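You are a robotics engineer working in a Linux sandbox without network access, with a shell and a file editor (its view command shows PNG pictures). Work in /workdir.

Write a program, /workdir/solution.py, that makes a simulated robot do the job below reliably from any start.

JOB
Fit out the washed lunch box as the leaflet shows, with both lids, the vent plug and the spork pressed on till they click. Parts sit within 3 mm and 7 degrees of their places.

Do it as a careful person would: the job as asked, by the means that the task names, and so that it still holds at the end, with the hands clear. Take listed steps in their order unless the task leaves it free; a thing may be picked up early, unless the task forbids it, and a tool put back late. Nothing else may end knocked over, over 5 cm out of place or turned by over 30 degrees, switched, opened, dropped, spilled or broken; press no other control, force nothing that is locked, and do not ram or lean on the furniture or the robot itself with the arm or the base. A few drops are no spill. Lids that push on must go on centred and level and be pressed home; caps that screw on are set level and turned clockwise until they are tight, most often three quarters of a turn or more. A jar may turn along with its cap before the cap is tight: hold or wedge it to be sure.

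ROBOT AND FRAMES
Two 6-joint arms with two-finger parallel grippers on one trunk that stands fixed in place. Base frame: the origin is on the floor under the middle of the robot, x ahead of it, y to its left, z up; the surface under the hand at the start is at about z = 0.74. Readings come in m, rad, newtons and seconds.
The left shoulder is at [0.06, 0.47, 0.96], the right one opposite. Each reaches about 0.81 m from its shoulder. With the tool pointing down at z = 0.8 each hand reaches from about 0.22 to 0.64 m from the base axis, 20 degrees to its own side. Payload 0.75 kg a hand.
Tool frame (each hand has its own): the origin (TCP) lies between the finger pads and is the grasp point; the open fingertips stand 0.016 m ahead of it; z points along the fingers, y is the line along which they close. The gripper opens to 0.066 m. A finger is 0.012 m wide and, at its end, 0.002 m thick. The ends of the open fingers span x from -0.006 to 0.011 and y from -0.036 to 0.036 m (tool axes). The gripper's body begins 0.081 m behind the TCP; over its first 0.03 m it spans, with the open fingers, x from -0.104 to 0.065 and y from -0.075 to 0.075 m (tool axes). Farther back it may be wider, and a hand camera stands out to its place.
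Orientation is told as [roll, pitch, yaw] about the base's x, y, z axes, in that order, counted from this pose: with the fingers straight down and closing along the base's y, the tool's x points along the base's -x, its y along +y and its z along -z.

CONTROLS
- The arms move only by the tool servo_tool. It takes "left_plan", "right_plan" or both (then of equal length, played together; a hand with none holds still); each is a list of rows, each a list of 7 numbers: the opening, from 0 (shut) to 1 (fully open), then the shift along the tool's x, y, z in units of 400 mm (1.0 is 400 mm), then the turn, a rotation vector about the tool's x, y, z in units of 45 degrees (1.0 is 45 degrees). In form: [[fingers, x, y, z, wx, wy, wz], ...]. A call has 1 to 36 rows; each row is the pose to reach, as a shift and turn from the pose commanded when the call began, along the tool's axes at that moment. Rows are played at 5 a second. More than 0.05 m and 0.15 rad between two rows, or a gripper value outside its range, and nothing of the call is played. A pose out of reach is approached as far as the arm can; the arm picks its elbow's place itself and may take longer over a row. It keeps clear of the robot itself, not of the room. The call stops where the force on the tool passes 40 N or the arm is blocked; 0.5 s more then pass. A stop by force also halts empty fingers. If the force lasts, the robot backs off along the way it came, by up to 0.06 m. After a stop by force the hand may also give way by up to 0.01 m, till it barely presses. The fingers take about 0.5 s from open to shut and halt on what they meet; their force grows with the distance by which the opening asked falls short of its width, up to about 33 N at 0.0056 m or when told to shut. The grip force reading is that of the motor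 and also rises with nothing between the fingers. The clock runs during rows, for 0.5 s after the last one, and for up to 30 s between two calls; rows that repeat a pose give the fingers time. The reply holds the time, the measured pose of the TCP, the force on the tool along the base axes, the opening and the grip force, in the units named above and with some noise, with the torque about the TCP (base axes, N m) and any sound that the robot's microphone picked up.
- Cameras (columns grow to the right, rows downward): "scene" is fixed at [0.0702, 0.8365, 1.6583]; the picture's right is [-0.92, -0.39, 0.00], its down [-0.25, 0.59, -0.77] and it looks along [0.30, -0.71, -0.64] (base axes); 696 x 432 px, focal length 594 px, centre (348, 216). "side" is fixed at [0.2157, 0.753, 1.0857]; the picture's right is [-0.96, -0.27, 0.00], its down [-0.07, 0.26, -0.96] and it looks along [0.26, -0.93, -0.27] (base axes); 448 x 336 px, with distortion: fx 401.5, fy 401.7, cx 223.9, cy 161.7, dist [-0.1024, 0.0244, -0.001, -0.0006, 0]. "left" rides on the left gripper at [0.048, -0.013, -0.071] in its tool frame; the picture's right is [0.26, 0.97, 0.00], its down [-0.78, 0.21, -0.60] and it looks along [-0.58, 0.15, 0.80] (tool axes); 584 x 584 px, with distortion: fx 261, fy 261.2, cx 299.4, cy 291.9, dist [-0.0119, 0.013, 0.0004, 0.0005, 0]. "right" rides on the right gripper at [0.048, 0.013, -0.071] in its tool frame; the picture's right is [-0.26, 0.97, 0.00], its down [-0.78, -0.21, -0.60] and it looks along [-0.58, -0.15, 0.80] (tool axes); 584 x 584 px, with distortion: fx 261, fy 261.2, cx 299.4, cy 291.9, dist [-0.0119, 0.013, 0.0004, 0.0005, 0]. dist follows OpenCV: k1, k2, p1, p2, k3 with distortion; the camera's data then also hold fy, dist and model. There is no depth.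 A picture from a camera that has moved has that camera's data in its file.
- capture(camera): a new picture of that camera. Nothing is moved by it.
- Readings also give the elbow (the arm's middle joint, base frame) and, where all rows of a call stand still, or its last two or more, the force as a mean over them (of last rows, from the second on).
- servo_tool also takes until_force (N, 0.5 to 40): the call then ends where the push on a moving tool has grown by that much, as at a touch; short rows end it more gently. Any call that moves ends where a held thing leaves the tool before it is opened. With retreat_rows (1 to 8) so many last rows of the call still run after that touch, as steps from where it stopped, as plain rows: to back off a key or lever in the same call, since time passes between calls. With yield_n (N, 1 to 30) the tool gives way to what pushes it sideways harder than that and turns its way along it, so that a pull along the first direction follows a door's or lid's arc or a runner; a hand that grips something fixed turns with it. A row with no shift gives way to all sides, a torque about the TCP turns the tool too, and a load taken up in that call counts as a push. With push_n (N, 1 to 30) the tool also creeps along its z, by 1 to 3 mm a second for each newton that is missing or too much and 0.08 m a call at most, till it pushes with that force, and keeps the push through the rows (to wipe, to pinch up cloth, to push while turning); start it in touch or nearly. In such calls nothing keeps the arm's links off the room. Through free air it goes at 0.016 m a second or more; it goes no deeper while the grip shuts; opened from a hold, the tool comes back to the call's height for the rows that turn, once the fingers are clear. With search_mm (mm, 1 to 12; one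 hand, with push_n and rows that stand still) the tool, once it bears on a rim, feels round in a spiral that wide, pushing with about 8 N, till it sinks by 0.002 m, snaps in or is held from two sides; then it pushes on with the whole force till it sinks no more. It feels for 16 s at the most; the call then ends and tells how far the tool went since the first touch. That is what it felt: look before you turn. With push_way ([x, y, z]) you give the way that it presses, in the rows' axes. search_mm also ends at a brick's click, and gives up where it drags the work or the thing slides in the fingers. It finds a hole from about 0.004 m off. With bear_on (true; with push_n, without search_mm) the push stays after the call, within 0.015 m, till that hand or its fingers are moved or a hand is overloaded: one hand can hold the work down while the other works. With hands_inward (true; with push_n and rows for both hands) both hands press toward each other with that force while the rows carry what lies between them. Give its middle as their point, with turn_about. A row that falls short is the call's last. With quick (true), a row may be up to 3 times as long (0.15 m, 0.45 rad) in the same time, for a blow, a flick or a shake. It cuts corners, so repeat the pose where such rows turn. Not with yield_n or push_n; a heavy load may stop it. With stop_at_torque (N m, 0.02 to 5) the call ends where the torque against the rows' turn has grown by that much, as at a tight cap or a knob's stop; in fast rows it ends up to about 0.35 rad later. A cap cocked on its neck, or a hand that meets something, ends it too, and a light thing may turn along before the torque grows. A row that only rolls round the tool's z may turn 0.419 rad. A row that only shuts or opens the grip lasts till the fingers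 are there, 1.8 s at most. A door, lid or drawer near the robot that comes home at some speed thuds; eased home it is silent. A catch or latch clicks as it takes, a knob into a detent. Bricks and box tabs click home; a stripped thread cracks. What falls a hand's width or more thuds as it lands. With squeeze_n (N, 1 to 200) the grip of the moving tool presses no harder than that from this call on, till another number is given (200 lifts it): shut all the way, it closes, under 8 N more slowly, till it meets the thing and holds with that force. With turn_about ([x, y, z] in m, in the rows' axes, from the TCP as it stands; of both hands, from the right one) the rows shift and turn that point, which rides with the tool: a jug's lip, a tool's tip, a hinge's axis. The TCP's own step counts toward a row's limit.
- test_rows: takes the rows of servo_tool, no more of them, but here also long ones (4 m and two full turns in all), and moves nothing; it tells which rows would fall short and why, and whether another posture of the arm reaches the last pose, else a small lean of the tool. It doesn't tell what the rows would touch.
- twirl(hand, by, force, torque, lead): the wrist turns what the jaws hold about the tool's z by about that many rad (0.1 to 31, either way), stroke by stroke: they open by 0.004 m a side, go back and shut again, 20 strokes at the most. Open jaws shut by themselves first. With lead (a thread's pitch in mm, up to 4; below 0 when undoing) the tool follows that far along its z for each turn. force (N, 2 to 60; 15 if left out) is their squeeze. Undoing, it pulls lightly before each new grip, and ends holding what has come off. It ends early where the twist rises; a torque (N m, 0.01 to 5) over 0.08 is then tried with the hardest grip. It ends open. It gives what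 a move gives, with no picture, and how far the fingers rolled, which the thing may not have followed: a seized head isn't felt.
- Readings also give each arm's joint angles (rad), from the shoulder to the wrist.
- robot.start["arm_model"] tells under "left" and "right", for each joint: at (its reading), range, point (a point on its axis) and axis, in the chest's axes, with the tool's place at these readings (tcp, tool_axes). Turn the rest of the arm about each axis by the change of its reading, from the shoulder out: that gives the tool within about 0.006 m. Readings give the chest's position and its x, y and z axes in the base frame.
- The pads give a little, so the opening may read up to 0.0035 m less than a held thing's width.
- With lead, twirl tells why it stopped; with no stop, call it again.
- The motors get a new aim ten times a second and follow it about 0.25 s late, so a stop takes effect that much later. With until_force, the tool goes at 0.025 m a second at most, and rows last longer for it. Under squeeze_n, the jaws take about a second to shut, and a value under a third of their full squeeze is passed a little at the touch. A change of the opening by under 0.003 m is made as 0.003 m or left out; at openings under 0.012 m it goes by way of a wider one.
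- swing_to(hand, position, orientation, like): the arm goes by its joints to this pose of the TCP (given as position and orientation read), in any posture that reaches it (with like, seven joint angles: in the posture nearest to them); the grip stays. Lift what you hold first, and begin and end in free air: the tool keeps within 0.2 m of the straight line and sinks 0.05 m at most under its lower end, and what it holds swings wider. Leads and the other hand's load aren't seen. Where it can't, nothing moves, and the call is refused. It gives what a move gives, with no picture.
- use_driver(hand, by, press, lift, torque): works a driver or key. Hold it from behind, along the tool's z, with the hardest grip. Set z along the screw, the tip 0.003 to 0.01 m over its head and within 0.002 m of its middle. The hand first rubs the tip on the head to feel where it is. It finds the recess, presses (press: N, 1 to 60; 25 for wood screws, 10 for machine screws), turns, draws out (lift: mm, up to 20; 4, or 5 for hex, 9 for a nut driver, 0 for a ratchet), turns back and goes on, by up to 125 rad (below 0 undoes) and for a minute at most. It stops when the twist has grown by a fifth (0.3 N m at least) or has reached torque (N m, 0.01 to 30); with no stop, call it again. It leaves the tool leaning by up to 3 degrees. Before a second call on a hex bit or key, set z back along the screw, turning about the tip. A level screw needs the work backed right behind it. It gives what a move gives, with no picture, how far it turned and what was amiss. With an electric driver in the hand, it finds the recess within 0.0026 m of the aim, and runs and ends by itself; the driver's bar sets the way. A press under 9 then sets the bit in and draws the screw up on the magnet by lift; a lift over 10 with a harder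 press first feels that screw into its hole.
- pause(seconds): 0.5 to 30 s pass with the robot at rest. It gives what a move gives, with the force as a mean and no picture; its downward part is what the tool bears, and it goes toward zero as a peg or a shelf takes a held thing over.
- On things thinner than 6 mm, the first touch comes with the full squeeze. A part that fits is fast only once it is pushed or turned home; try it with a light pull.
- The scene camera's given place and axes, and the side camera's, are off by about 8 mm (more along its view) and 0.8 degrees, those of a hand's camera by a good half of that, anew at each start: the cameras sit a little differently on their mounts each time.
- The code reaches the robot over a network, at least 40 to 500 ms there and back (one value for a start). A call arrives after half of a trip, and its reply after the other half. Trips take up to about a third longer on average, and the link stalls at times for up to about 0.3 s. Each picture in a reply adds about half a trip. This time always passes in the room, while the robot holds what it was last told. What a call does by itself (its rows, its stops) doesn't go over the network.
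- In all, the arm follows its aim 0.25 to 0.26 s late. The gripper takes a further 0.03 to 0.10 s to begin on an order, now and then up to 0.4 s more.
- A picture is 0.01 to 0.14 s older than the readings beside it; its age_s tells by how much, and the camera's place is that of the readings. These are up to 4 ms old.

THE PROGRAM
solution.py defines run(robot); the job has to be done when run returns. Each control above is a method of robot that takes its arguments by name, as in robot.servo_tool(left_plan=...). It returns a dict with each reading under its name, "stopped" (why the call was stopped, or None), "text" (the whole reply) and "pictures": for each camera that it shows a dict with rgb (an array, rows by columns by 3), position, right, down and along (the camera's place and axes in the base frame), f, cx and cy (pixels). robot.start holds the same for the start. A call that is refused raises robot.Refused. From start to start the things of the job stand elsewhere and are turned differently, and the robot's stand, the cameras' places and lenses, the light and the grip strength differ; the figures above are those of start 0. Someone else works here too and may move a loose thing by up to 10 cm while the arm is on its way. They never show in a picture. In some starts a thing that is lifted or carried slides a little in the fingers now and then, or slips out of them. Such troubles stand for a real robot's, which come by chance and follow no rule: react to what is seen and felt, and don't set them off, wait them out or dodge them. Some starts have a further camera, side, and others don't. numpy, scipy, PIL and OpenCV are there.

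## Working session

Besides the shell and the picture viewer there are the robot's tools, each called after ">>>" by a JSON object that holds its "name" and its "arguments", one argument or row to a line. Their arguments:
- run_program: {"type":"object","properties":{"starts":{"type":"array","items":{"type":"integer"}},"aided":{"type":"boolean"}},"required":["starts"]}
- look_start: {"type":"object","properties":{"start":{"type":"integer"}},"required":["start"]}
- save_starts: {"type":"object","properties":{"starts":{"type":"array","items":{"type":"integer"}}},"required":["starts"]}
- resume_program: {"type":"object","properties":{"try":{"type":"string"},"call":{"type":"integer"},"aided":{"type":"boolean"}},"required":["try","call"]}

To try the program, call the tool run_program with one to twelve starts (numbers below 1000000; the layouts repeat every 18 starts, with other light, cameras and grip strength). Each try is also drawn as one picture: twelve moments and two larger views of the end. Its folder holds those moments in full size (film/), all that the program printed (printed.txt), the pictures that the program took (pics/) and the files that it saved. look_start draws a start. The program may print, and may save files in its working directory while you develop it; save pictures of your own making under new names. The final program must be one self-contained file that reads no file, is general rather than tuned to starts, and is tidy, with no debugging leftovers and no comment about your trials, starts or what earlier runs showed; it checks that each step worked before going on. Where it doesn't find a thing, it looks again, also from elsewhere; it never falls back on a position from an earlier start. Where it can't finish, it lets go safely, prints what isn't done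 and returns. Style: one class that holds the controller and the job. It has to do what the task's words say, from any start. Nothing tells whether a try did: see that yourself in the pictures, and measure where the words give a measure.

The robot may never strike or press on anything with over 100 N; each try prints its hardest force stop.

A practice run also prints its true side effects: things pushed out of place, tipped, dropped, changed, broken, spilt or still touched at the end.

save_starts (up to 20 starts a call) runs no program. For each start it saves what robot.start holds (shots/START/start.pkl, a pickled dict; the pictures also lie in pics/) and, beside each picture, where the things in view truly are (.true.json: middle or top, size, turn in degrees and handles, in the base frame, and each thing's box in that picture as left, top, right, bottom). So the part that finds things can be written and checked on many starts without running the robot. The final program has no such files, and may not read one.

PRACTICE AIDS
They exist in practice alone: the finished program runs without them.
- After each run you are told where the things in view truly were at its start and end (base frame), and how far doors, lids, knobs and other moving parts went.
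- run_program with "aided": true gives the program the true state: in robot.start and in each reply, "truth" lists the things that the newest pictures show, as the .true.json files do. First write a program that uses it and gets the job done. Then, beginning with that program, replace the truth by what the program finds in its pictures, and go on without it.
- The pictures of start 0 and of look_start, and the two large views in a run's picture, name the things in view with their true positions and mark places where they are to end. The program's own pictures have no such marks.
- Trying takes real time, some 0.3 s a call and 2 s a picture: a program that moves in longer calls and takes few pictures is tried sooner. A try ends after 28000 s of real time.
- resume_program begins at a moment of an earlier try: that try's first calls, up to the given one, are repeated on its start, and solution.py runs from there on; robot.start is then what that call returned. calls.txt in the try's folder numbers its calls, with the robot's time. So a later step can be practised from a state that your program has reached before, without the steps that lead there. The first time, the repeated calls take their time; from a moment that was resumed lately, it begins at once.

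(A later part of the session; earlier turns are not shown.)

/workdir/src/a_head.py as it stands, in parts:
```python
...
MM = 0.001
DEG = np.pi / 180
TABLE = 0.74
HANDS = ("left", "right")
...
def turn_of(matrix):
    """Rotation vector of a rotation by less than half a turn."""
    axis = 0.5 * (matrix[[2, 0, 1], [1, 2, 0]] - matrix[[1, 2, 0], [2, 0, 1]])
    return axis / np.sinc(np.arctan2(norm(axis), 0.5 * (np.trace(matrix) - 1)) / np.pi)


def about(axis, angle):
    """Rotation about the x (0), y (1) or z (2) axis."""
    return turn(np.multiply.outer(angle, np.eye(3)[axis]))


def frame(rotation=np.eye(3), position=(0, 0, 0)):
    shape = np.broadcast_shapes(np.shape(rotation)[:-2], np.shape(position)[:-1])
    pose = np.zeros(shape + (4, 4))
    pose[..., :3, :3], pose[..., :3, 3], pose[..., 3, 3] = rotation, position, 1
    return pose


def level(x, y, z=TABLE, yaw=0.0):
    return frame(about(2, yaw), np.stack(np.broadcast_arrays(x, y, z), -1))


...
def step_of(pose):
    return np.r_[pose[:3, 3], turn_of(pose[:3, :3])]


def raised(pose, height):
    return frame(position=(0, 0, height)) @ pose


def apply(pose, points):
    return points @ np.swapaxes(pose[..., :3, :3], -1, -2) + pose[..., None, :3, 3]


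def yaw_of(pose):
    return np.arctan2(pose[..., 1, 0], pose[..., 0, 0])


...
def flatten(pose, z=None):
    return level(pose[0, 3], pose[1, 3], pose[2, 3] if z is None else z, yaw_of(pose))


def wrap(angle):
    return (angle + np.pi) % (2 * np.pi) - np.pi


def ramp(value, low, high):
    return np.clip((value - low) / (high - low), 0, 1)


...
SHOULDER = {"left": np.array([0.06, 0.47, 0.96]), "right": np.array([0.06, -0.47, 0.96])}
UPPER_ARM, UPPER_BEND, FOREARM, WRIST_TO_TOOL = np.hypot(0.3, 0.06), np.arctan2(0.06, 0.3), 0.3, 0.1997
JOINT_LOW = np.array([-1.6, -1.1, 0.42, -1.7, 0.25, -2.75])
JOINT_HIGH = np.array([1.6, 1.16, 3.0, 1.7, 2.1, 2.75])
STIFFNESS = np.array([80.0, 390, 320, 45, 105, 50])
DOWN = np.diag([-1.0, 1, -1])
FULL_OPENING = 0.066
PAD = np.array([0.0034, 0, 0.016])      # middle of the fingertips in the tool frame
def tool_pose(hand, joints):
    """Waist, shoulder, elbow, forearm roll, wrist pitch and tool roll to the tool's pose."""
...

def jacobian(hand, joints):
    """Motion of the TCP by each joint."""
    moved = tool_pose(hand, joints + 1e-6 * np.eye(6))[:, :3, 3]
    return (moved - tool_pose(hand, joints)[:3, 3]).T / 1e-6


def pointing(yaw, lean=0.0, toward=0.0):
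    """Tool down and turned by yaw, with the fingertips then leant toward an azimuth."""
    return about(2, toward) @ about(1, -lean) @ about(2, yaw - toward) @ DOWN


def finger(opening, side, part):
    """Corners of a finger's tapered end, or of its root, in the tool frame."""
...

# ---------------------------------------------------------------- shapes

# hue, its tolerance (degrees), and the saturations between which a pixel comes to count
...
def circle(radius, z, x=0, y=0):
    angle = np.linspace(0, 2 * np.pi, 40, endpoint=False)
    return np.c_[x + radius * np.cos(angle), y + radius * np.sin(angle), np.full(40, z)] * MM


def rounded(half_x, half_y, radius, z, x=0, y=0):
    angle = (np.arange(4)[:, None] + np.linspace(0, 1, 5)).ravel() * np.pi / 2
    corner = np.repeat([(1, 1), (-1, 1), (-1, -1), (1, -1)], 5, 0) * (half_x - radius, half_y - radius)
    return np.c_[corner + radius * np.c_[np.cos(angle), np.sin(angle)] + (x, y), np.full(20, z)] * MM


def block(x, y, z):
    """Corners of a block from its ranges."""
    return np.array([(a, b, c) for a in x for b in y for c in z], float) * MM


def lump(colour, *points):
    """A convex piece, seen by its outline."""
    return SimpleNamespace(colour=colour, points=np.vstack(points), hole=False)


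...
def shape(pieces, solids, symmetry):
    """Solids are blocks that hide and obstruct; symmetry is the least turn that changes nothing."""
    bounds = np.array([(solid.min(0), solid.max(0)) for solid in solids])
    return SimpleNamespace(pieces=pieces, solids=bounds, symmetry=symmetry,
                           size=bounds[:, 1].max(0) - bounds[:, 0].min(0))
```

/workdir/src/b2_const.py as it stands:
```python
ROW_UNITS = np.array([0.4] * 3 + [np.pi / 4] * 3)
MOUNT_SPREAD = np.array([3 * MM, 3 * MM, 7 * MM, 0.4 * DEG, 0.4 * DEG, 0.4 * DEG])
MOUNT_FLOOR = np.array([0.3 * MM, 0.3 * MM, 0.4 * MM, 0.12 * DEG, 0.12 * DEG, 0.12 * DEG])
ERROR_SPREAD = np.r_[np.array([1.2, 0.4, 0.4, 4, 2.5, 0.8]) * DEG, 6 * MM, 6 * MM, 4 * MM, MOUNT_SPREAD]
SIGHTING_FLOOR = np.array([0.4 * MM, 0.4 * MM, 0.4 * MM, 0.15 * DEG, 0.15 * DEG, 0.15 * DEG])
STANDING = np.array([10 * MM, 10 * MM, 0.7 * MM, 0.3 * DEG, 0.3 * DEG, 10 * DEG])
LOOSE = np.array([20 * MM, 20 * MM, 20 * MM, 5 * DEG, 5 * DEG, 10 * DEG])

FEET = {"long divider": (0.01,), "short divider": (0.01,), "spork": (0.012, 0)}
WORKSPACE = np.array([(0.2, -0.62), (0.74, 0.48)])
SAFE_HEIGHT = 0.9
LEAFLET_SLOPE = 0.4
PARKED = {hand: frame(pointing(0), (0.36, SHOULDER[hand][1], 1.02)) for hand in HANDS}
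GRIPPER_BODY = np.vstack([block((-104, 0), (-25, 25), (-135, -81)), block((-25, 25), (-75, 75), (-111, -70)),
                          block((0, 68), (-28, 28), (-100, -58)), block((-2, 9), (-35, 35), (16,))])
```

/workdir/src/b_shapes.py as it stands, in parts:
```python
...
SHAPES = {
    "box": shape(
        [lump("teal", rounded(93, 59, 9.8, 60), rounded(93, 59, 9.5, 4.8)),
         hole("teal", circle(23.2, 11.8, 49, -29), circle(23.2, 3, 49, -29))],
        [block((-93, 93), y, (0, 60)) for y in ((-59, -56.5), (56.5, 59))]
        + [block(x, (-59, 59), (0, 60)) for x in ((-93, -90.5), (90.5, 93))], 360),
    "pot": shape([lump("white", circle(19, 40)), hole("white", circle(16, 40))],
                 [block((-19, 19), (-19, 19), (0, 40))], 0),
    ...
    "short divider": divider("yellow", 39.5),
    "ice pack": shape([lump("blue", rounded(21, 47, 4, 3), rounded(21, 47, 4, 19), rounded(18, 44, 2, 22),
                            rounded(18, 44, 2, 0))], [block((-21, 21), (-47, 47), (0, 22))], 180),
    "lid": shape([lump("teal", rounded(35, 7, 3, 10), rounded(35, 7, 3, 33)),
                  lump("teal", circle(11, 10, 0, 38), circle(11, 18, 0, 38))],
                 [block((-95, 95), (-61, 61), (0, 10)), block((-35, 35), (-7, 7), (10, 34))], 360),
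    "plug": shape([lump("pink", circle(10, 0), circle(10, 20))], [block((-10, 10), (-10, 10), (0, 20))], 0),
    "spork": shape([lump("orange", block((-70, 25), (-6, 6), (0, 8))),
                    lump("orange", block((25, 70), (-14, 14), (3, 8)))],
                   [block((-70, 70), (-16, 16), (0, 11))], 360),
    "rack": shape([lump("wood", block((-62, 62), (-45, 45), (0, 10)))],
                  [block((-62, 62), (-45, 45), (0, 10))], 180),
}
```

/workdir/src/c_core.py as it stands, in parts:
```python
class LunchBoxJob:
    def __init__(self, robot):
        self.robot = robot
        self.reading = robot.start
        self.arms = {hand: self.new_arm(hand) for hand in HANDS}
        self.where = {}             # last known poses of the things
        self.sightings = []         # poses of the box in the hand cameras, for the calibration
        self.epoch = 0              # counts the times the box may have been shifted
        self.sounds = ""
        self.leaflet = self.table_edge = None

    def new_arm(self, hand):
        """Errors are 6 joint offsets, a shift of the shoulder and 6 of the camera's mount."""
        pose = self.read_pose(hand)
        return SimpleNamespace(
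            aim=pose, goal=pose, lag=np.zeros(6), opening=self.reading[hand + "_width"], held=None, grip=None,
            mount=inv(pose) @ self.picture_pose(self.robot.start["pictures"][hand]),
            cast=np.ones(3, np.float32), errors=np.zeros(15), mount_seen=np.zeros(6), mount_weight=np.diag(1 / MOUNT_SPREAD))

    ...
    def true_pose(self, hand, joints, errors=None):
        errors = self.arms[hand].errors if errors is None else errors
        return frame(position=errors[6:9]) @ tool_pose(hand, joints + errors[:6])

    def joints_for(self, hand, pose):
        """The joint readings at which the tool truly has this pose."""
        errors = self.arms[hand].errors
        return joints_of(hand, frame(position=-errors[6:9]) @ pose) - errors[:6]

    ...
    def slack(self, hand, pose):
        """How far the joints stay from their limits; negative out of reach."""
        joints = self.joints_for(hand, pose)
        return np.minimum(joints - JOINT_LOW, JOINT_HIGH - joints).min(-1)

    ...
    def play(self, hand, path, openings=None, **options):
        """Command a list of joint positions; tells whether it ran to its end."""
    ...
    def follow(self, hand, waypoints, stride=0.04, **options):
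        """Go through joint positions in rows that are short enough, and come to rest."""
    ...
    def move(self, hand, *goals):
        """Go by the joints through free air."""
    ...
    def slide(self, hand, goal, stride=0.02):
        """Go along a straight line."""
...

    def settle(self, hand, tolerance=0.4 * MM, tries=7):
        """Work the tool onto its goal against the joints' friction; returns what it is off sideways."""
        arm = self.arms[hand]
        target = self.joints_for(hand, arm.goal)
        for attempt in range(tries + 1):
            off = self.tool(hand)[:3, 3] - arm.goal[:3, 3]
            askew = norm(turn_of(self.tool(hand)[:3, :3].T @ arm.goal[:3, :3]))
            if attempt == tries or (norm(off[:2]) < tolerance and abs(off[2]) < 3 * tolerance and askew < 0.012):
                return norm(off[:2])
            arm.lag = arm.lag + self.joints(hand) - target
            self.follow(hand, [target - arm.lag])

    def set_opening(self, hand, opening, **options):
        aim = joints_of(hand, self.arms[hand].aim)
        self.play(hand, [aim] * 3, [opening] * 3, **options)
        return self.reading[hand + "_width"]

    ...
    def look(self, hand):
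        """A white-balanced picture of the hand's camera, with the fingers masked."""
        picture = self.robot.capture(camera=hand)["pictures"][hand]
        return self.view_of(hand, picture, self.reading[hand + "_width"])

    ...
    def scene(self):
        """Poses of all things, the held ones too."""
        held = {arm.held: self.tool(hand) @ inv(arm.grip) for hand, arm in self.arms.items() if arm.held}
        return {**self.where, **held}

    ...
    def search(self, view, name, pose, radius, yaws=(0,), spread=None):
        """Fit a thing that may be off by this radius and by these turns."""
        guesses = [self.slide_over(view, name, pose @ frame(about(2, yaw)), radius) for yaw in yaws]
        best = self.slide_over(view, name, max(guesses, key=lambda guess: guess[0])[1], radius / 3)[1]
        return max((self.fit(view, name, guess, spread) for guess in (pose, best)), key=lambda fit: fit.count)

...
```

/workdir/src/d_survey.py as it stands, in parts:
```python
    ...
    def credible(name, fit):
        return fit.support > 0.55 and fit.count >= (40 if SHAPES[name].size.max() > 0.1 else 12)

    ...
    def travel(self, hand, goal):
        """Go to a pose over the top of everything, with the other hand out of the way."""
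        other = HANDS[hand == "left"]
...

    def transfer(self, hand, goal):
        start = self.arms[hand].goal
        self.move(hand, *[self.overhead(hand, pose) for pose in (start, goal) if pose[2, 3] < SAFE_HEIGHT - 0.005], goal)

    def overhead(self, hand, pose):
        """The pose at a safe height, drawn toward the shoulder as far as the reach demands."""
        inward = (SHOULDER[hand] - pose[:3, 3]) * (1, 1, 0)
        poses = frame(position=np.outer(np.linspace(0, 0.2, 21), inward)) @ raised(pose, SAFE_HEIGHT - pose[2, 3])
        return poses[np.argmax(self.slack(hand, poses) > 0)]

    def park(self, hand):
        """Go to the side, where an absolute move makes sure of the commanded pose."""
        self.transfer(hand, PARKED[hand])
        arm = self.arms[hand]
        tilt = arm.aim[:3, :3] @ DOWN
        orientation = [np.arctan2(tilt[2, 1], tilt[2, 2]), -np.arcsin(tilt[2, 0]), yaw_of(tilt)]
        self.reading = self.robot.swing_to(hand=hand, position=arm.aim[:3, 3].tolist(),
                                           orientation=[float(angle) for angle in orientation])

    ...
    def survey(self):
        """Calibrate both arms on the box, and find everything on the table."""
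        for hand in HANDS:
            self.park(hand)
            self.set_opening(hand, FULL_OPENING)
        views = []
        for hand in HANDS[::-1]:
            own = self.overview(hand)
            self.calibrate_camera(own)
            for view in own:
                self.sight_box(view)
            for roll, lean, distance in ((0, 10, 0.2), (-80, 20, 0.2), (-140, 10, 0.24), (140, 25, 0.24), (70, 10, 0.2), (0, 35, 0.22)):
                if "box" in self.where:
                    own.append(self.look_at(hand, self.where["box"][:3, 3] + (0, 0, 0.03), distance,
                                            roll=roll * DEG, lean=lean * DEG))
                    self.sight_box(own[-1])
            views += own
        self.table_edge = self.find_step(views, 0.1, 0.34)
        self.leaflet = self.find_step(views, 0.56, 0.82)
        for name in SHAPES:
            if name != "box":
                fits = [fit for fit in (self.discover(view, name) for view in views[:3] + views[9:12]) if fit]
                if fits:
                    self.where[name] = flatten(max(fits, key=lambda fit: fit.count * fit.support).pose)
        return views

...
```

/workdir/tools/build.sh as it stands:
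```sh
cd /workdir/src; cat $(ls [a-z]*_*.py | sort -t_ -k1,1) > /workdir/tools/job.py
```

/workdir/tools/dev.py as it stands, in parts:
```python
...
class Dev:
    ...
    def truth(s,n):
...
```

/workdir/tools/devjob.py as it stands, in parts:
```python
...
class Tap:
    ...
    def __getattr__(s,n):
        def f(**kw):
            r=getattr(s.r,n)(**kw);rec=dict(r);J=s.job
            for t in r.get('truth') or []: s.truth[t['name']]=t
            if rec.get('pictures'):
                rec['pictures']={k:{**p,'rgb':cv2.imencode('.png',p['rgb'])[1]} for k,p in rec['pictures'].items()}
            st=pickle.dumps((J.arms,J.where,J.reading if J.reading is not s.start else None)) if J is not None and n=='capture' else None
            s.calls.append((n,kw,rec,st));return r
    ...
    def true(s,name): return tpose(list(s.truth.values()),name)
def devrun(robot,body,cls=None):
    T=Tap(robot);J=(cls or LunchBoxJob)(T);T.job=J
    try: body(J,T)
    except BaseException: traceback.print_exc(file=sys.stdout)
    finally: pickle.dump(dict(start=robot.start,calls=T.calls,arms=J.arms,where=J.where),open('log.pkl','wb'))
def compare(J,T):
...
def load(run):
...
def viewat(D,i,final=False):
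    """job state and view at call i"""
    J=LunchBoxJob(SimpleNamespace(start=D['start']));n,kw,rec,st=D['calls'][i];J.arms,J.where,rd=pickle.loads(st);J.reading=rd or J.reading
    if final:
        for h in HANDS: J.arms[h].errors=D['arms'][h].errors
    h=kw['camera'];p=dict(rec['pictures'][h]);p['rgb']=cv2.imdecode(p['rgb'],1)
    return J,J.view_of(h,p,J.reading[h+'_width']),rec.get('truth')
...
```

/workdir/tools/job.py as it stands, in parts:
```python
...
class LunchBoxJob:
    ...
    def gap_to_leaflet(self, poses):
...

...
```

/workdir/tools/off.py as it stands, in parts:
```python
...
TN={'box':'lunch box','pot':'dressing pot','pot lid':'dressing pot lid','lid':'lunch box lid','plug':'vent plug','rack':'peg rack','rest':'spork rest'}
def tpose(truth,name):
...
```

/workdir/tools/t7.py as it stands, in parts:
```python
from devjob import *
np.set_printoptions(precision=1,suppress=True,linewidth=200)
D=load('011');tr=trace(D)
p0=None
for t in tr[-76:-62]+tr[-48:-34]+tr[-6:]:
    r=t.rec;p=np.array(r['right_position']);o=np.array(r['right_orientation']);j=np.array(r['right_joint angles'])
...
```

```bash
cd /workdir/src; python - <<'E'
s=open('a_head.py').read()
s=s.replace('''def block(x, y, z):''','''def pillow(half_x, half_y, radius, low, high, x=0):
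    """A block with all its edges rounded."""
    return np.vstack([rounded(half_x - radius * (1 - c), half_y - radius * (1 - c), radius * c, z, x)
                      for c, s in ((1, 0), (0.87, 0.5), (0.5, 0.87), (0.02, 1))
                      for z in (low + radius * (1 - s), high - radius * (1 - s))])


def block(x, y, z):''')
s=s.replace('''    return SimpleNamespace(pieces=pieces, solids=bounds, symmetry=symmetry,
                           size=bounds[:, 1].max(0) - bounds[:, 0].min(0))''','''    turns = frame(about(2, np.arange(0, 360, symmetry or 15) * DEG))
    return SimpleNamespace(pieces=pieces, solids=bounds, symmetry=symmetry, turns=turns,
                           size=bounds[:, 1].max(0) - bounds[:, 0].min(0))''')
s=s.replace('''# ---------------------------------------------------------------- shapes
''','''def grid(x, y, z):
    return np.stack(np.meshgrid(x, y, z), -1).reshape(-1, 3) * MM


GRIPPER_BODY = np.vstack([grid(np.linspace(-104, 65, 10), np.linspace(-75, 75, 9), -81),
                          grid((45, 65), (-30, -10, 10, 30), -60), grid((-104, 65), (-75, 0, 75), (-111, -135))])


def gripper(opening):
    """Points on the gripper's underside, and how much room each needs."""
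    corners = np.array([finger(opening, side, part) for side in (-1, 1) for part in ("end", "shank")])
    points = np.linspace(corners[:, :4], corners[:, 4:], 7)
    points = np.linspace(points[..., :2, :], points[..., 2:, :], 3).reshape(-1, 3)
    return np.vstack([points, GRIPPER_BODY]), np.r_[np.zeros(len(points)), np.full(len(GRIPPER_BODY), 0.008)]


# ---------------------------------------------------------------- shapes
''')
open('a_head.py','w').write(s)

s=open('b_shapes.py').read()
a=s.index('    "lid": shape');b=s.index('    "rack"')
s=s[:a]+'''    "lid": shape(
        [lump("teal", rounded(36, 6.9, 3.5, 11.5), pillow(36, 6.9, 3.7, 26, 34)),
         lump("teal", circle(10, 10, 0, 36), circle(10, 18.4, 0, 36))]
        + [lump("teal", block((x - 4.9, x + 4.9), (-36 + 7.6 * side, -36 + 10 * side), (10, 16.2)))
           for x in (-48, 8) for side in (-1, 1)]
        + [lump("teal", block((71.2 * side, 74 * side), (-43, -29), (10, 16))) for side in (-1, 1)]
        + [lump("pale teal", block((-80, 80), (51.1 * side, 55.6 * side), (5.8,))) for side in (-1, 1)]
        + [lump("pale teal", block((85.1 * side, 89.6 * side), (-46, 46), (5.8,))) for side in (-1, 1)],
        [block((-36, 36), (-7, 7), (10, 34)), block((-95, 95), (-61, 61), (6, 10)),
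         block((-7, 7), (29, 43), (10, 18))], 360),
    "plug": shape([lump("pink", circle(10, 9.3), circle(10, 20))], [block((-10, 10), (-10, 10), (9, 20))], 0),
    "spork": shape(
        [lump("orange", pillow(48.3, 6.4, 3.1, 4.8, 11.5, -21.7)),
         lump("orange", *(block((x,), (-y, y), z) for x, y, z in (
             (24.3, 6.5, (0, 7.3)), (38, 14.6, (1,)), (51, 15.9, (3.5,)), (70, 12.2, (2.5,)))))],
        [block((-70, 25), (-6.4, 6.4), (5, 11)), block((25, 70), (-16, 16), (0, 6))], 360),
'''+s[b:]
s=s.replace('''[lump("blue", rounded(21, 47, 4, 3), rounded(21, 47, 4, 19), rounded(18, 44, 2, 22),
                            rounded(18, 44, 2, 0))], [''','''[lump("blue", pillow(21, 47, 4, 0, 22))], [''')
s=s.replace('''        + [block(x, (-59, 59), (0, 60)) for x in ((-93, -90.5), (90.5, 93))], 360),''','''        + [block(x, (-59, 59), (0, 60)) for x in ((-93, -90.5), (90.5, 93))]
        + [block((2, 14), y, (0, 45)) for y in ((-57, -50), (50, 57))] + [block((84, 91), (-6, 6), (0, 45))], 360),''')
s+='''

def pinches(*spots):
    """Tool poses that pinch a thing at (x, y, z), closing across a yaw, with every lean."""
    leans = np.arange(-45, 46, 5) * DEG
    return np.concatenate([frame(pointing(yaw * DEG, leans, yaw * DEG), np.array(spot) * MM)
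                           for *spot, yaw in spots]) @ frame(position=(0, 0, 0.003) - PAD)


def handling(width, gap, lift, *spots):
    """How wide a thing is at its grips, how much wider to open, and how far to lift it straight up."""
    return SimpleNamespace(width=width * MM, gap=gap * MM, lift=lift * MM, grips=pinches(*spots))


HANDLING = {
    "box": handling(2.5, 16, 30, *((x, y, 44, yaw) for x in (-40, -16, 34) for y in (-57.8, 57.8) for yaw in (0, 180)),
                    *((x, y, 44, yaw) for x, y in ((-91.8, 0), (91.8, 26)) for yaw in (-90, 90))),
    "pot": handling(38, 16, 30, (0, 0, 28, 0)),
    "pot lid": handling(45, 14, 30, (0, 0, 6.5, 0)),
    "long divider": handling(3, 16, 30, (0, 0, 42, 0), (0, 0, 42, 180)),
    "short divider": handling(3, 16, 30, (0, 0, 44, 0)),
    "ice pack": handling(42, 14, 30, (0, 0, 12, 90)),
    "lid": handling(14, 16, 30, (0, 0, 20, 0), (0, 0, 20, 180)),
    "plug": handling(20, 16, 30, (0, 0, 15.5, 0)),
    "spork": handling(13, 14, 30, (-14, 0, 8, 0), (-14, 0, 8, 180)),
}


def seat(host, x, y, z, yaw, stops, clicks=False):
    """A part's place in its host, and the heights above it at which it is lined up."""
    return SimpleNamespace(host=host, pose=level(x * MM, y * MM, z * MM, yaw * DEG),
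                           stops=np.array(stops) * MM, clicks=clicks)


# in the leaflet's order
SEATS = {
    "pot": seat("box", 49, -29, 3, 0, (68, 15)),
    "pot lid": seat("box", 49, -29, 35, 0, (36, 14), clicks=True),
    "long divider": seat("box", 8, 0, 3, 90, (63,)),
    "short divider": seat("box", 50, 0, 3, 0, (63,)),
    "ice pack": seat("box", -43, 0, 3, 0, (68, 14)),
    "lid": seat("box", 0, 0, 54, 0, (13,), clicks=True),
    "plug": seat("lid", 0, 36, 9, 0, (15,), clicks=True),
    "spork": seat("lid", 0, -36, 10, 0, (14,), clicks=True),
}
SMALL_PARTS = ("pot", "pot lid", "ice pack", "plug")
'''
open('b_shapes.py','w').write(s)
s=open('b2_const.py').read()
s=s[:s.index('GRIPPER_BODY')]
s+='''RELEASE_GAP = 0.006
ROOM = {"rack": 0.012, "lid": 0.012, "long divider": 0.012, "short divider": 0.012}
'''
open('b2_const.py','w').write(s)
E
cat > e_plan.py <<'E'

    # ------------------------------------------------------------ planning

    def clearance(self, poses, opening, scene):
        """How far the gripper stays from the things when it comes down to these poses."""
        points, room = gripper(opening)
        least = (apply(poses, points)[..., 2] - room).min(-1) - TABLE + 0.002
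        for name, pose in scene.items():
            if norm(poses[..., :2, 3] - pose[:2, 3], axis=-1).min() > 0.28:
                continue
            local = np.float32(apply(inv(pose) @ poses, points))
            for low, high in SHAPES[name].solids:
                radius = 0 if SHAPES[name].symmetry else high[0]
                x, y = (abs(local[..., k] - (low[k] + high[k]) / 2) - (high[k] - low[k]) / 2 + radius for k in (0, 1))
                beside = np.hypot(np.maximum(x, 0), np.maximum(y, 0)) + np.minimum(np.maximum(x, y), 0) - radius
                least = np.minimum(least, (np.maximum(beside, local[..., 2] - high[2]) - room).min(-1))
        return least

    def crowding(self, poses, opening, scene):
        gap = self.clearance(poses, opening, scene)
        return np.where(gap > 0.5 * MM, 3 * ramp(gap, 6 * MM, 0) ** 2, np.inf)

    def strain(self, hand, poses, lift):
        """Cost of tool poses, and of lifting from them: a stretched arm and a leaning tool are clumsy."""
        errors = self.arms[hand].errors
        wrist = poses[..., :3, 3] - WRIST_TO_TOOL * poses[..., :3, 2] - SHOULDER[hand] - errors[6:9]
        stretch = np.maximum(norm(wrist, axis=-1), norm(wrist + (0, 0, lift), axis=-1))
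        cost = (np.maximum(stretch - 0.56, 0) / 0.015) ** 2 + (1 + poses[..., 2, 2]) * 12
        return np.where(stretch < 0.6, cost, np.inf)

    def access(self, hand, name, pose, lift, opening, scene):
        """Cost of each grip on each of a thing's equal turns at this pose."""
        tools = (pose @ SHAPES[name].turns)[:, None] @ HANDLING[name].grips
        cost = self.strain(hand, tools, lift)
        near = np.isfinite(cost)
        if near.any():
            tools = tools[near]
            joints = self.joints_for(hand, np.array([tools, raised(tools, lift)]))
            free = ((joints > JOINT_LOW) & (joints < JOINT_HIGH)).all((0, 2)) & (self.gap_to_leaflet(tools) > 0.012)
            cost[near] += np.where(free, 0.08 * joints[0, :, 5] ** 2 + self.crowding(tools, opening, scene), np.inf)
        return cost

    def others(self, name):
        return {other: pose for other, pose in self.scene().items() if other != name}

    def pick_cost(self, hand, name):
        how = HANDLING[name]
        return self.access(hand, name, self.scene()[name], how.lift, how.width + how.gap, self.others(name))

    def put_cost(self, hand, name, target, lift):
        return self.access(hand, name, target, lift, HANDLING[name].width + RELEASE_GAP, self.others(name))

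    def plan(self, name, target, lift, picks):
        """The best way to take a thing to the target with one grip, or None."""
        plans = []
        for hand, pick in picks.items():
            if np.isfinite(pick).any():
                put = self.put_cost(hand, name, target, lift)
                costs = pick.min(0) + put.min(0)
                best, turns = costs.argmin(), SHAPES[name].turns
                plans.append(SimpleNamespace(
                    hand=hand, cost=costs[best], grip=HANDLING[name].grips[best],
                    source=self.scene()[name] @ turns[pick[:, best].argmin()], turn=turns[put[:, best].argmin()]))
        return min((plan for plan in plans if np.isfinite(plan.cost)), key=lambda plan: plan.cost, default=None)

    def picks(self, name):
        return {hand: self.pick_cost(hand, name) for hand in HANDS}

    def seat_pose(self, name, box=None):
        """Where a part belongs, with the box where it is or at these poses."""
        host = SEATS[name].host
        if host == "box":
            return (self.where["box"] if box is None else box) @ SEATS[name].pose
        return (self.scene()[host] if box is None else self.seat_pose(host, box)) @ SEATS[name].pose

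    @staticmethod
    def apart(name, poses, other, pose):
        """Gap between the footprints of two things, at least."""
        offset = inv(pose) @ poses
        turned, shift = offset[..., :2, :2], offset[..., :2, 3]
        own, theirs = SHAPES[name].size[:2] / 2, SHAPES[other].size[:2] / 2
        along_theirs = abs(shift) - theirs - (abs(turned) @ own if SHAPES[name].symmetry else own)
        along_own = (abs(np.einsum("...ij,...i->...j", turned, shift)) - own
                     - (theirs @ abs(turned) if SHAPES[other].symmetry else theirs))
        return np.maximum(along_theirs, along_own).max(-1)

    def table_spots(self, name, pitch, half_width, yaws):
        """Poses at which a thing stands well on the table and short of the leaflet."""
        x, y, yaw = (values.ravel() for values in np.meshgrid(
            np.arange(0.24, 0.6, pitch), np.arange(-half_width, half_width, pitch), yaws))
        poses = level(x, y, TABLE, yaw)
        corners = grid((-500, 500), (-500, 500), 0) * SHAPES[name].size
        return poses[(apply(inv(self.table_edge) @ poses, corners)[..., 0].min(-1) > 0.012)
                     & (apply(inv(self.leaflet) @ poses, corners)[..., 0].max(-1) < -0.03)]

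    def reach_cost(self, hand, name, poses, lift, crowding=0):
        """Cost of each grip at each of many poses, by the arm's reach alone."""
        grips = SHAPES[name].turns[:, None] @ HANDLING[name].grips
        return (self.strain(hand, poses[:, None, None] @ grips, lift) + crowding).min(1)

    def fitting_cost(self, name, boxes):
        """Cost of fitting a part with the box at each of these poses; a small part may be put down on the way."""
        order = list(SEATS)
        home = level(0, 0)
        scene = {"box": home, **{part: self.seat_pose(part, home) for part in order[:order.index(name)]}}
        tools = (self.seat_pose(name, home) @ SHAPES[name].turns)[:, None] @ HANDLING[name].grips
        crowding = self.crowding(tools, HANDLING[name].width + RELEASE_GAP, scene)
        picks = np.array([pick.min(0) for pick in self.picks(name).values()])[:, None]
        puts = np.array([self.reach_cost(hand, name, self.seat_pose(name, boxes), SEATS[name].stops[0], crowding)
                         for hand in HANDS])
        detour = 4 + min(picks.min(), 10) if name in SMALL_PARTS else 30
        return np.minimum((picks + puts).min((0, 2)), np.minimum(detour + puts.min((0, 2)), 60))

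    def work_place(self):
        """Where the box should stand for the arms to reach what is left to do, and the parts in the way."""
        boxes = self.table_spots("box", 0.012, 0.13, np.arange(0, 360, 15) * DEG)
        boxes = boxes[boxes[:, 0, 3] < 0.5]
        loose = {name: pose for name, pose in self.where.items() if name != "box"}
        lacks = {name: ROOM.get(name, 0.025) - self.apart("box", boxes, name, pose) for name, pose in loose.items()}
        cost = sum(np.where(lack > 0, 4 if name in SMALL_PARTS else np.inf, 0) for name, lack in lacks.items())
        free = np.flatnonzero(np.isfinite(cost))
        picks = self.picks("box")
        cost = cost[free] + np.min([(pick.min(0) + self.reach_cost(hand, "box", boxes[free], 0.03)).min(1)
                                    for hand, pick in picks.items()], 0) / 2 + 3
        boxes, cost = np.concatenate([[self.where["box"]], boxes[free]]), np.r_[0, cost]
        cost = cost + sum(self.fitting_cost(name, boxes) for name in SEATS if name in loose)
        for index in np.argsort(cost)[:60]:
            if index == 0:
                break
            if self.plan("box", boxes[index], 0.03, picks):
                return boxes[index], [name for name, lack in lacks.items() if lack[free[index - 1]] > 0]
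        return None, []

    def resting_place(self, name, box):
        """A free spot to which a small part can be taken, and from which it can be fitted."""
        yaws = np.arange(0, 180, 30) * DEG if SHAPES[name].symmetry else (0,)
        spots = self.table_spots(name, 0.02, 0.34, yaws)
        scene = list(self.others(name).items()) + [("box", box)]
        gap = np.min([self.apart(name, spots, other, pose) for other, pose in scene], 0)
        spots, cost = spots[gap > 0.028], 3 * ramp(gap[gap > 0.028], 0.06, 0.028)
        picks, seat = self.picks(name), self.seat_pose(name, box)[None]
        rests = {hand: self.reach_cost(hand, name, spots, 0.03) for hand in HANDS}
        cost += np.min([(picks[hand].min(0) + rests[hand]).min(1) for hand in HANDS], 0)
        tidy = 10 * ramp(-HANDLING[name].grips[:, 2, 2], np.cos(15 * DEG), np.cos(40 * DEG))
        onward = [(rests[hand] + tidy + self.reach_cost(hand, name, seat, SEATS[name].stops[0])).min(1) for hand in HANDS]
        cost += np.minimum(np.min(onward, 0), 20) + 3 * norm(spots[:, :2, 3] - self.scene()[name][:2, 3], axis=1)
        for spot in spots[np.argsort(cost)[:20]]:
            plan = self.plan(name, spot, 0.03, picks)
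            if plan:
                return spot, plan
        return None, None
E
python - <<'E'
s=open('/workdir/src/c_core.py').read()
s=s.replace('''        self.where = {}             # last known poses of the things
''','''        self.where = {}             # last known poses of the loose things
        self.fitted = {}            # poses of the fitted parts in the box
''')
s=s.replace('''        return {**self.where, **held}''','''        things = {**self.where, **held}
        return {**things, **{name: things["box"] @ pose for name, pose in self.fitted.items()}}''')
open('/workdir/src/c_core.py','w').write(s)
E
cat > ../tools/p1.py <<'E'
from devjob import *
import json
def layout(s):
    T={}
    for f in glob.glob(f'/workdir/shots/{s}/pics/*.true.json'):
        for t in json.load(open(f))['things']: T[t['name']]=t
    J=LunchBoxJob(SimpleNamespace(start=pickle.load(open(f'/workdir/shots/{s}/start.pkl','rb'))))
    for n in SHAPES:
        p=tpose(list(T.values()),n)
        if p is not None: J.where[n]=p
    if 'rack' not in J.where: J.where['rack']=J.where['long divider']@frame(position=(0,-.02,-.01))
    J.table_edge=level(min(p[0,3] for p in J.where.values()).clip(.3,.33)-.07,0);J.leaflet=level(.71,0)
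    return J
def ln(p): return '%s%d/%.0f'%(p.hand[0].upper(),round(np.degrees(np.arcsin(p.grip[2,0]))),p.cost) if p else 'NONE'
if __name__=='__main__':
  for s in map(int,sys.argv[1:] or range(18)):
    J=layout(s);t=time.time();B,way=J.work_place();o=''
    if B is not None:
        for n in way:
            sp,p=J.resting_place(n,B);o+=f' [{n} {ln(p)}]'
            if p:J.where[n]=sp
        o+=' box '+ln(J.plan('box',B,.03,J.picks('box')))+' (%.2f %.2f %d)'%(B[0,3],B[1,3],yaw_of(B)/DEG);J.where['box']=B
    for n in SEATS:
        if n not in J.where: o+=' |?';continue
        p=J.plan(n,J.seat_pose(n),SEATS[n].stops[0],J.picks(n));o+=' |'+n[:2]+' '+ln(p)
        if n in SMALL_PARTS and (not p or p.cost>12):
            sp,p=J.resting_place(n,J.where['box']);o+='>'+ln(p)
            if p:J.where[n]=sp;o+='>'+ln(J.plan(n,J.seat_pose(n),SEATS[n].stops[0],J.picks(n)))
        J.fitted[n]=inv(J.where['box'])@J.seat_pose(n);del J.where[n]
    print(s,o,'%.0fs'%(time.time()-t),flush=True)
E
sh ../tools/build.sh; cd ../tools; python p1.py
```

```text
0  [pot lid R0/0] box R-10/0 (0.32 0.01 -90) |po L-5/1 |po R0/0 |lo L-20/2 |sh NONE |ic L0/1 |li R0/1 |pl R-5/0 |sp R0/0 3s
1  [ice pack L0/5] box R0/1 (0.34 0.01 90) |po R-20/2 |po L0/0 |lo NONE |sh NONE |ic L0/2 |li R-5/0 |pl L-10/0 |sp R-5/1 2s
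2  [pot R0/0] [pot lid R0/0] box R-15/1 (0.37 -0.02 0) |po R0/0 |po R0/0 |lo NONE |sh NONE |ic L0/1 |li R0/0 |pl L0/0 |sp R0/0 3s
3  box R0/0 (0.36 -0.01 -120) |po L-5/1 |po L-30/8 |lo L-5/0 |sh NONE |ic L0/2 |li R0/0 |pl R-45/8 |sp R-5/0 2s
4  box R-5/0 (0.34 0.04 0) |po L-5/1 |po L-5/0 |lo L5/1 |sh NONE |ic L0/1 |li R20/3 |pl L-10/1 |sp R0/0 3s
5  [plug L-5/0] box R0/0 (0.37 0.01 0) |po L-15/1 |po R-5/1 |lo L0/1 |sh NONE |ic L0/1 |li R10/1 |pl L0/0 |sp R0/0 1s
6  [pot lid L0/0] box R0/0 (0.31 0.01 -90) |po R0/0 |po L0/0 |lo L-10/1 |sh NONE |ic L0/1 |li R0/0 |pl R-5/0 |sp R0/0 1s
7  box R0/0 (0.37 -0.02 180) |po L0/0 |po NONE>NONE |lo L40/8 |sh NONE |ic L10/4 |li R0/0 |pl L-15/1 |sp R-10/1 3s
8  [plug L0/0] box R0/0 (0.37 0.01 0) |po L-15/1 |po R-5/1 |lo NONE |sh NONE |ic L0/1 |li R-10/1 |pl L0/0 |sp R0/0 2s
9  [pot L0/0] [plug L0/0] box R0/0 (0.31 0.01 -90) |po L0/0 |po L0/0 |lo L15/2 |sh NONE |ic L0/1 |li R0/0 |pl L0/0 |sp R0/0 3s
10  box R0/1 (0.46 -0.09 90) |po R-25/3 |po R-15/1 |lo NONE |sh NONE |ic NONE>L0/0>R-10/2 |li R0/0 |pl R0/0 |sp R-5/1 2s
11  box R0/0 (0.43 -0.01 -120) |po R0/1 |po R0/0 |lo L-35/6 |sh NONE |ic L-10/3 |li R-10/1 |pl R-15/1 |sp R-15/1 2s
12  box R0/0 (0.31 0.04 -90) |po L-25/6 |po L0/0 |lo L-5/0 |sh NONE |ic L0/1 |li R-10/0 |pl R-10/0 |sp R-5/0 1s
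13  [ice pack R0/0] box R0/0 (0.36 -0.01 -14) |po R0/0 |po NONE>L-35/6>L-20/2 |lo L5/1 |sh NONE |ic R0/1 |li R-10/1 |pl R-10/0 |sp R0/0 1s
14  box R0/0 (0.34 0.01 -90) |po L-5/1 |po L-5/0 |lo L25/3 |sh NONE |ic L0/1 |li R0/1 |pl R-10/0 |sp R0/0 3s
15  box R0/0 (0.36 -0.01 -150) |po L0/0 |po L0/0 |lo L-5/0 |sh NONE |ic L-5/2 |li R0/0 |pl R-30/3 |sp R-10/1 2s
16  [pot lid L0/0] box R0/0 (0.38 0.00 -164) |po L0/0 |po L0/0 |lo L-30/5 |sh NONE |ic L-10/2 |li R-10/0 |pl R-5/0 |sp R-20/2 1s
17  [pot lid L0/0] box R-5/0 (0.34 0.03 90) |po L-25/5 |po L0/0 |lo L20/4 |sh NONE |ic L0/1 |li R-10/0 |pl R-5/0 |sp R5/1 2s
```

```bash
cd /workdir/src; python - <<'E'
s=open('c_core.py').read()
a=s.index('    def settle(self');b=s.index('    def set_opening')
s=s[:a]+'''    def miss(self, hand):
        """Shift of the fingertips and turn of the tool that would bring it to its goal, in base axes."""
        goal, tool = self.arms[hand].goal, self.tool(hand)
        return np.r_[goal[:3, 3] - tool[:3, 3] + (goal - tool)[:3, :3] @ PAD, turn_of(goal[:3, :3] @ tool[:3, :3].T)]

    def settle(self, hand, tolerance=0.6 * MM, tries=6):
        """Work the tool onto its goal against the joints' friction, mostly by those with little play."""
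        arm = self.arms[hand]
        target = self.joints_for(hand, arm.goal)
        weights = 1 / np.array([0.2 * MM, 0.2 * MM, 1 * MM, 0.4 * DEG, 0.4 * DEG, 0.2 * DEG])
        slopes = weights[:, None] * jacobian(hand, target)
        for _ in range(tries):
            miss = self.miss(hand)
            if norm(miss[:2]) < tolerance and abs(miss[2]) < 3 * tolerance and norm(miss[3:]) < 25 * tolerance:
                break
            step = np.linalg.solve(slopes.T @ slopes + np.diag(CORRECTION ** -2), slopes.T @ (weights * miss))
            arm.lag = np.clip(arm.lag - np.clip(step, -0.015, 0.015), -0.06, 0.06)
            self.follow(hand, [target - arm.lag])
        self.note("settle", _, self.miss(hand))  #dev

'''+s[b:]
s=s.replace('''    def new_arm(self, hand):''','''    def note(self, *words):  #dev
        print(f"[{len(self.robot.calls)}]", *(np.round(w / (ROW6 if len(w) == 6 else MM), 1) if isinstance(w, np.ndarray) else round(w, 2) if isinstance(w, float) else w for w in words))  #dev

    def new_arm(self, hand):''')
open('c_core.py','w').write(s)
s=open('a_head.py').read()
a=s.index('def jacobian');b=s.index('def pointing')
s=s[:a]+'''def jacobian(hand, joints):
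    """Shift of the fingertips and turn of the tool by each joint."""
    pose, moved = tool_pose(hand, joints), tool_pose(hand, joints + 1e-6 * np.eye(6))
    return np.array([np.r_[(each - pose)[:3] @ np.r_[PAD, 1], turn_of(each[:3, :3] @ pose[:3, :3].T)]
                     for each in moved]).T / 1e-6


'''+s[b:]
s=s.replace('''DOWN = np.diag''','''CORRECTION = np.array([4.0, 2, 2, 5, 6, 10]) / 1000
DOWN = np.diag''')
open('a_head.py','w').write(s)
s=open('b2_const.py').read()
s+='''IN_HAND = np.array([3 * MM, 0.6 * MM, 2 * MM, 1 * DEG, 4 * DEG, 1.5 * DEG])
ROW6 = np.array([MM] * 3 + [DEG] * 3)  #dev
'''
open('b2_const.py','w').write(s)
E
cat > f_hand.py <<'E'

    # ------------------------------------------------------------ handling

    def track(self, view, name, radius=0.012):
        """Update a thing's pose from a picture; tells whether it is there."""
        pose = self.scene()[name]
        if name in self.fitted:
            pose = self.seat_pose(name) if name == "lid" else pose
        foot = pose[2, 3] - self.where["box"][2, 3] if name in self.fitted else self.feet.get(name, 0)
        fit = self.search(view, name, flatten(self.scene()[name], TABLE + foot), radius)
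        self.note("track", name, fit.count, fit.support, step_of(inv(self.scene()[name]) @ fit.pose), fit.doubt)  #dev
        if not self.credible(name, fit):
            return False
        if name in self.fitted:
            self.where["box"] = fit.pose @ inv(self.fitted[name])
        else:
            self.where[name] = fit.pose
        return True

    def check_grip(self, view):
        """Measure how the held thing lies in the fingers; tells whether it was seen there."""
        arm, tool = self.arms[view.hand], self.true_pose(view.hand, view.joints)
        fit = self.fit(view, arm.held, tool @ inv(arm.grip), IN_HAND, pivot=tool @ frame(position=PAD))
        self.note("grip", arm.held, fit.count, fit.support, fit.step, fit.doubt)  #dev
        if not self.credible(arm.held, fit):
            return False
        arm.grip = inv(fit.pose) @ tool
        return True

    def holds(self, hand):
        return abs(self.reading[hand + "_width"] - HANDLING[self.arms[hand].held].width + 0.001) < 0.0045

    def pick(self, name, plan):
        hand, arm, how = plan.hand, self.arms[plan.hand], HANDLING[name]
        self.where[name] = plan.source
        self.travel(hand, raised(plan.source @ plan.grip, SAFE_HEIGHT - (plan.source @ plan.grip)[2, 3]))
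        self.set_opening(hand, how.width + how.gap)
        self.move(hand, raised(plan.source @ plan.grip, how.lift))
        if not self.track(self.look(hand), name):
            return False
        goal = self.where[name] @ plan.grip
        self.slide(hand, raised(goal, how.lift - 0.006))
        self.settle(hand, 1.2 * MM)
        self.slide(hand, raised(goal, 0.007))
        self.settle(hand, 0.8 * MM)
        self.slide(hand, goal)
        self.note("at grip", self.miss(hand))  #dev
        before = self.tool(hand)
        width = self.set_opening(hand, 0)
        self.note("closed", width / MM, self.miss(hand), self.reading[hand + "_gripper_force"])  #dev
        offset = inv(plan.grip) @ inv(self.where[name]) @ before
        arm.held, arm.grip = name, plan.grip @ frame(position=offset[:3, 3] * (1, 0, 1))
        del self.where[name]
        self.slide(hand, raised(goal, how.lift))
        self.note("lifted", self.reading[hand + "_width"] / MM, self.miss(hand))  #dev
        self.check_grip(self.look(hand))
        return self.holds(hand)

    def carry(self, hand, target):
        """Take the held thing, level and over the top of everything, to above the target."""
        arm, shoulder = self.arms[hand], SHOULDER[hand]
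        start, goal = arm.goal, target @ arm.grip
        height = max(SAFE_HEIGHT - 0.02, goal[2, 3] + 0.012)
        first, last = (self.joints_for(hand, pose) for pose in (start, goal))
        swing = yaw_of(target @ inv(start @ inv(arm.grip)))
        rough = (last - first)[0] - (last - first)[5]
        swing = rough + wrap(swing - rough)
        share = np.linspace(0, 1, 4 + int(abs(swing) / 0.2))
        ends = [complex(*(pose[:2, 3] - shoulder[:2])) for pose in (start, goal)]
        spots = ends[0] * (ends[1] / ends[0]) ** share
        poses = frame(about(2, swing * (share - 1)) @ goal[:3, :3],
                      np.c_[spots.real + shoulder[0], spots.imag + shoulder[1], np.full(len(share), height)])
        return self.move(hand, *(self.within_reach(hand, pose) for pose in poses))

    def line_up(self, hand, name, turned, height):
        """Hold the part at this height over its place, as the camera sees the two."""
        arm = self.arms[hand]
        for attempt in range(5):
            goal = raised(self.seat_pose(name) @ turned, height) @ arm.grip
            if attempt:
                arm.goal, previous = goal, arm.goal
                miss = self.miss(hand)
                self.note("line up", height / MM, miss)  #dev
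                if norm(miss[:2]) < 0.7 * MM and abs(miss[5]) < 0.5 * DEG:
                    return True
                arm.goal = previous
            self.slide(hand, goal)
            self.settle(hand)
            view = self.look(hand)
            self.check_grip(view)
            self.track(view, SEATS[name].host)
        return True

    def sink(self, hand, goal):
        """Come down in short steps till the tool is held up; returns how far above the goal that is."""
        arm = self.arms[hand]
        height = arm.goal[2, 3] - goal[2, 3]
        while height > -0.012 and self.miss(hand)[2] > -0.0045:
            height -= 0.003
            self.slide(hand, raised(goal, height))
            self.note("  sink", height / MM, self.miss(hand), self.reading[hand + "_wrist_force"])  #dev
        return self.tool(hand)[2, 3] - goal[2, 3]

    def press(self, hand, most):
        """Push straight down, harder and harder, till it clicks."""
        arm, joints = self.arms[hand], self.joints(hand)
        give = -jacobian(hand, joints)[2] / STIFFNESS
        rest = joints - arm.lag
        self.sounds = ""
        for force in np.arange(6, most + 1, 4):
            if not self.follow(hand, [rest + force * give]):
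                break
            self.note("  press", int(force), self.miss(hand), self.reading[hand + "_wrist_force"], self.reading["text"].split("chest axes")[-1][60:], self.reading["stopped"])  #dev
            if "click" in self.sounds:
                break
        arm.goal = self.tool(hand)
        self.follow(hand, [self.joints(hand) - arm.lag])
        return "click" in self.sounds

    def release(self, hand):
        """Let go and draw the hand up; returns where the thing was left."""
        arm = self.arms[hand]
        name, arm.goal = arm.held, self.tool(hand)
        pose = arm.goal @ inv(arm.grip)
        self.follow(hand, [self.joints(hand) - arm.lag])
        self.set_opening(hand, HANDLING[name].width + RELEASE_GAP)
        arm.held = arm.grip = None
        self.slide(hand, self.within_reach(hand, raised(arm.goal, 0.045)))
        return pose

    def insert(self, hand, name, turned):
        arm, place = self.arms[hand], SEATS[name]
        self.carry(hand, raised(self.seat_pose(name) @ turned, place.stops[0]))
        view = self.look(hand)
        self.check_grip(view)
        self.track(view, place.host, 0.03)
        for height in place.stops:
            self.line_up(hand, name, turned, height)
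        above = self.sink(hand, self.seat_pose(name) @ turned @ arm.grip)
        self.note("sunk", above / MM)  #dev
        if place.clicks:
            self.note("clicked", self.press(hand, 34))
        pose = self.release(hand)
        self.note("left at", step_of(inv(self.seat_pose(name) @ turned) @ pose))  #dev
        self.fitted[name] = inv(self.where["box"]) @ self.seat_pose(name)
        return True

    def shift(self, name, target, plan):
        """Take a thing to another place on the table."""
        hand, arm = plan.hand, self.arms[plan.hand]
        if not self.pick(name, plan):
            return False
        self.carry(hand, target @ plan.turn)
        self.check_grip(self.look(hand))
        goal = target @ plan.turn @ arm.grip
        self.slide(hand, raised(goal, 0.03))
        self.slide(hand, raised(goal, 0.008))
        self.settle(hand, 2 * MM)
        self.note("set down", self.sink(hand, goal) / MM)
        self.where[name] = flatten(self.release(hand), TABLE)
        return self.track(self.look(hand), name)
E
python - <<'E'
s=open('/workdir/src/d_survey.py').read()
a=s.index('    def overhead');b=s.index('    def park')
s=s[:a]+'''    def within_reach(self, hand, pose):
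        """The pose, drawn toward the shoulder or pushed away from it as far as the joints demand."""
        inward = (SHOULDER[hand] - pose[:3, 3]) * (1, 1, 0)
        shares = np.outer(np.linspace(0, 0.25, 51), (1, -1)).ravel()
        poses = frame(position=np.outer(shares, inward)) @ pose
        return poses[np.argmax(self.slack(hand, poses) > 0)]

'''+s[b:]
s=s.replace('''        self.move(hand, *[self.overhead(hand, pose) for pose in (start, goal) if pose[2, 3] < SAFE_HEIGHT - 0.005], goal)''','''        poses = [raised(pose, SAFE_HEIGHT - pose[2, 3]) for pose in (start, goal) if pose[2, 3] < SAFE_HEIGHT - 0.005]
        self.move(hand, *(self.within_reach(hand, pose) for pose in poses + [goal]))''')
s=s.replace('''                    self.where[name] = flatten(max(fits, key=lambda fit: fit.count * fit.support).pose)''','''                    self.where[name] = flatten(max(fits, key=lambda fit: fit.count * fit.support).pose)
                    self.feet[name] = min(FEET.get(name, (0,)), key=lambda z: abs(TABLE + z - self.where[name][2, 3]))''')
open('/workdir/src/d_survey.py','w').write(s)
s=open('/workdir/src/c_core.py').read()
s=s.replace('''        self.fitted = {} ''','''        self.feet = {}              # how high above the table they rest
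        self.fitted = {} ''')
open('/workdir/src/c_core.py','w').write(s)

s=open('/workdir/tools/devjob.py').read()
s=s.replace("st=pickle.dumps((J.arms,J.where,J.reading if J.reading is not s.start else None)) if J is not None and n=='capture' else None","st=state(J) if J is not None and n=='capture' else None")
s=s.replace("def devrun(robot,body,cls=None):\n    T=Tap(robot);J=(cls or LunchBoxJob)(T);T.job=J\n","""def state(J): return pickle.dumps({k:v for k,v in vars(J).items() if k not in('robot','views') and not(k=='reading' and v is J.robot.start)})
def mark(J,T,label):
    J.reading=T.pause(seconds=.5);T.calls[-1]=T.calls[-1][:3]+(state(J),);print('MARK',label,len(T.calls))
def devrun(robot,body,cls=None,resume=None):
    T=Tap(robot)
    if resume:
        D=load(resume[0]);J=(cls or LunchBoxJob)(SimpleNamespace(start=D['start']));J.robot=T;vars(J).update(pickle.loads(D['calls'][resume[1]-1][3]));T.start=D['start']
        T.calls=D['calls'][:resume[1]]
        for c in T.calls:
            for t in c[2].get('truth') or []: T.truth[t['name']]=t
    else: J=(cls or LunchBoxJob)(T)
    T.job=J
""")
s=s.replace("dict(start=robot.start,","dict(start=T.start,")
s=s.replace("J.arms,J.where,rd=pickle.loads(st);J.reading=rd or J.reading","st=pickle.loads(st)\n    if isinstance(st,dict): vars(J).update(st)\n    else: J.arms,J.where,rd=st;J.reading=rd or J.reading")
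s+='''np.set_printoptions(precision=1,suppress=True,linewidth=200)
def rel(T,name,host='box'):
    t=next(t for t in T.truth.values() if t['name']==TN.get(name,name));d=inv(T.true(host))@T.true(name);print('TRUE',name,d[:3,3]/MM,round(yaw_of(d)/DEG),'tilt',t['tilt'],t['foot_top_z'])
'''
open('/workdir/tools/devjob.py','w').write(s)
E
sh ../tools/build.sh; cat > ../solution.py <<'E'
import sys; sys.path.insert(0,'/workdir/tools')
from devjob import *
def body(J,T):
    J.survey();compare(J,T);mark(J,T,'survey')
    B=level(.34,.0,TABLE,0);p=J.plan('box',B,.03,J.picks('box'));print(p.hand,p.cost)
    J.shift('box',B,p);mark(J,T,'box')
    for n in ('pot','pot lid'):
        p=J.plan(n,J.seat_pose(n),SEATS[n].stops[0],J.picks(n));print(n,p.hand,p.cost)
        J.pick(n,p);J.insert(p.hand,n,p.turn);J.look(p.hand);rel(T,n);mark(J,T,n)
    J.park(p.hand)
def run(robot): devrun(robot,body)
E
```

```text
(no output)
```

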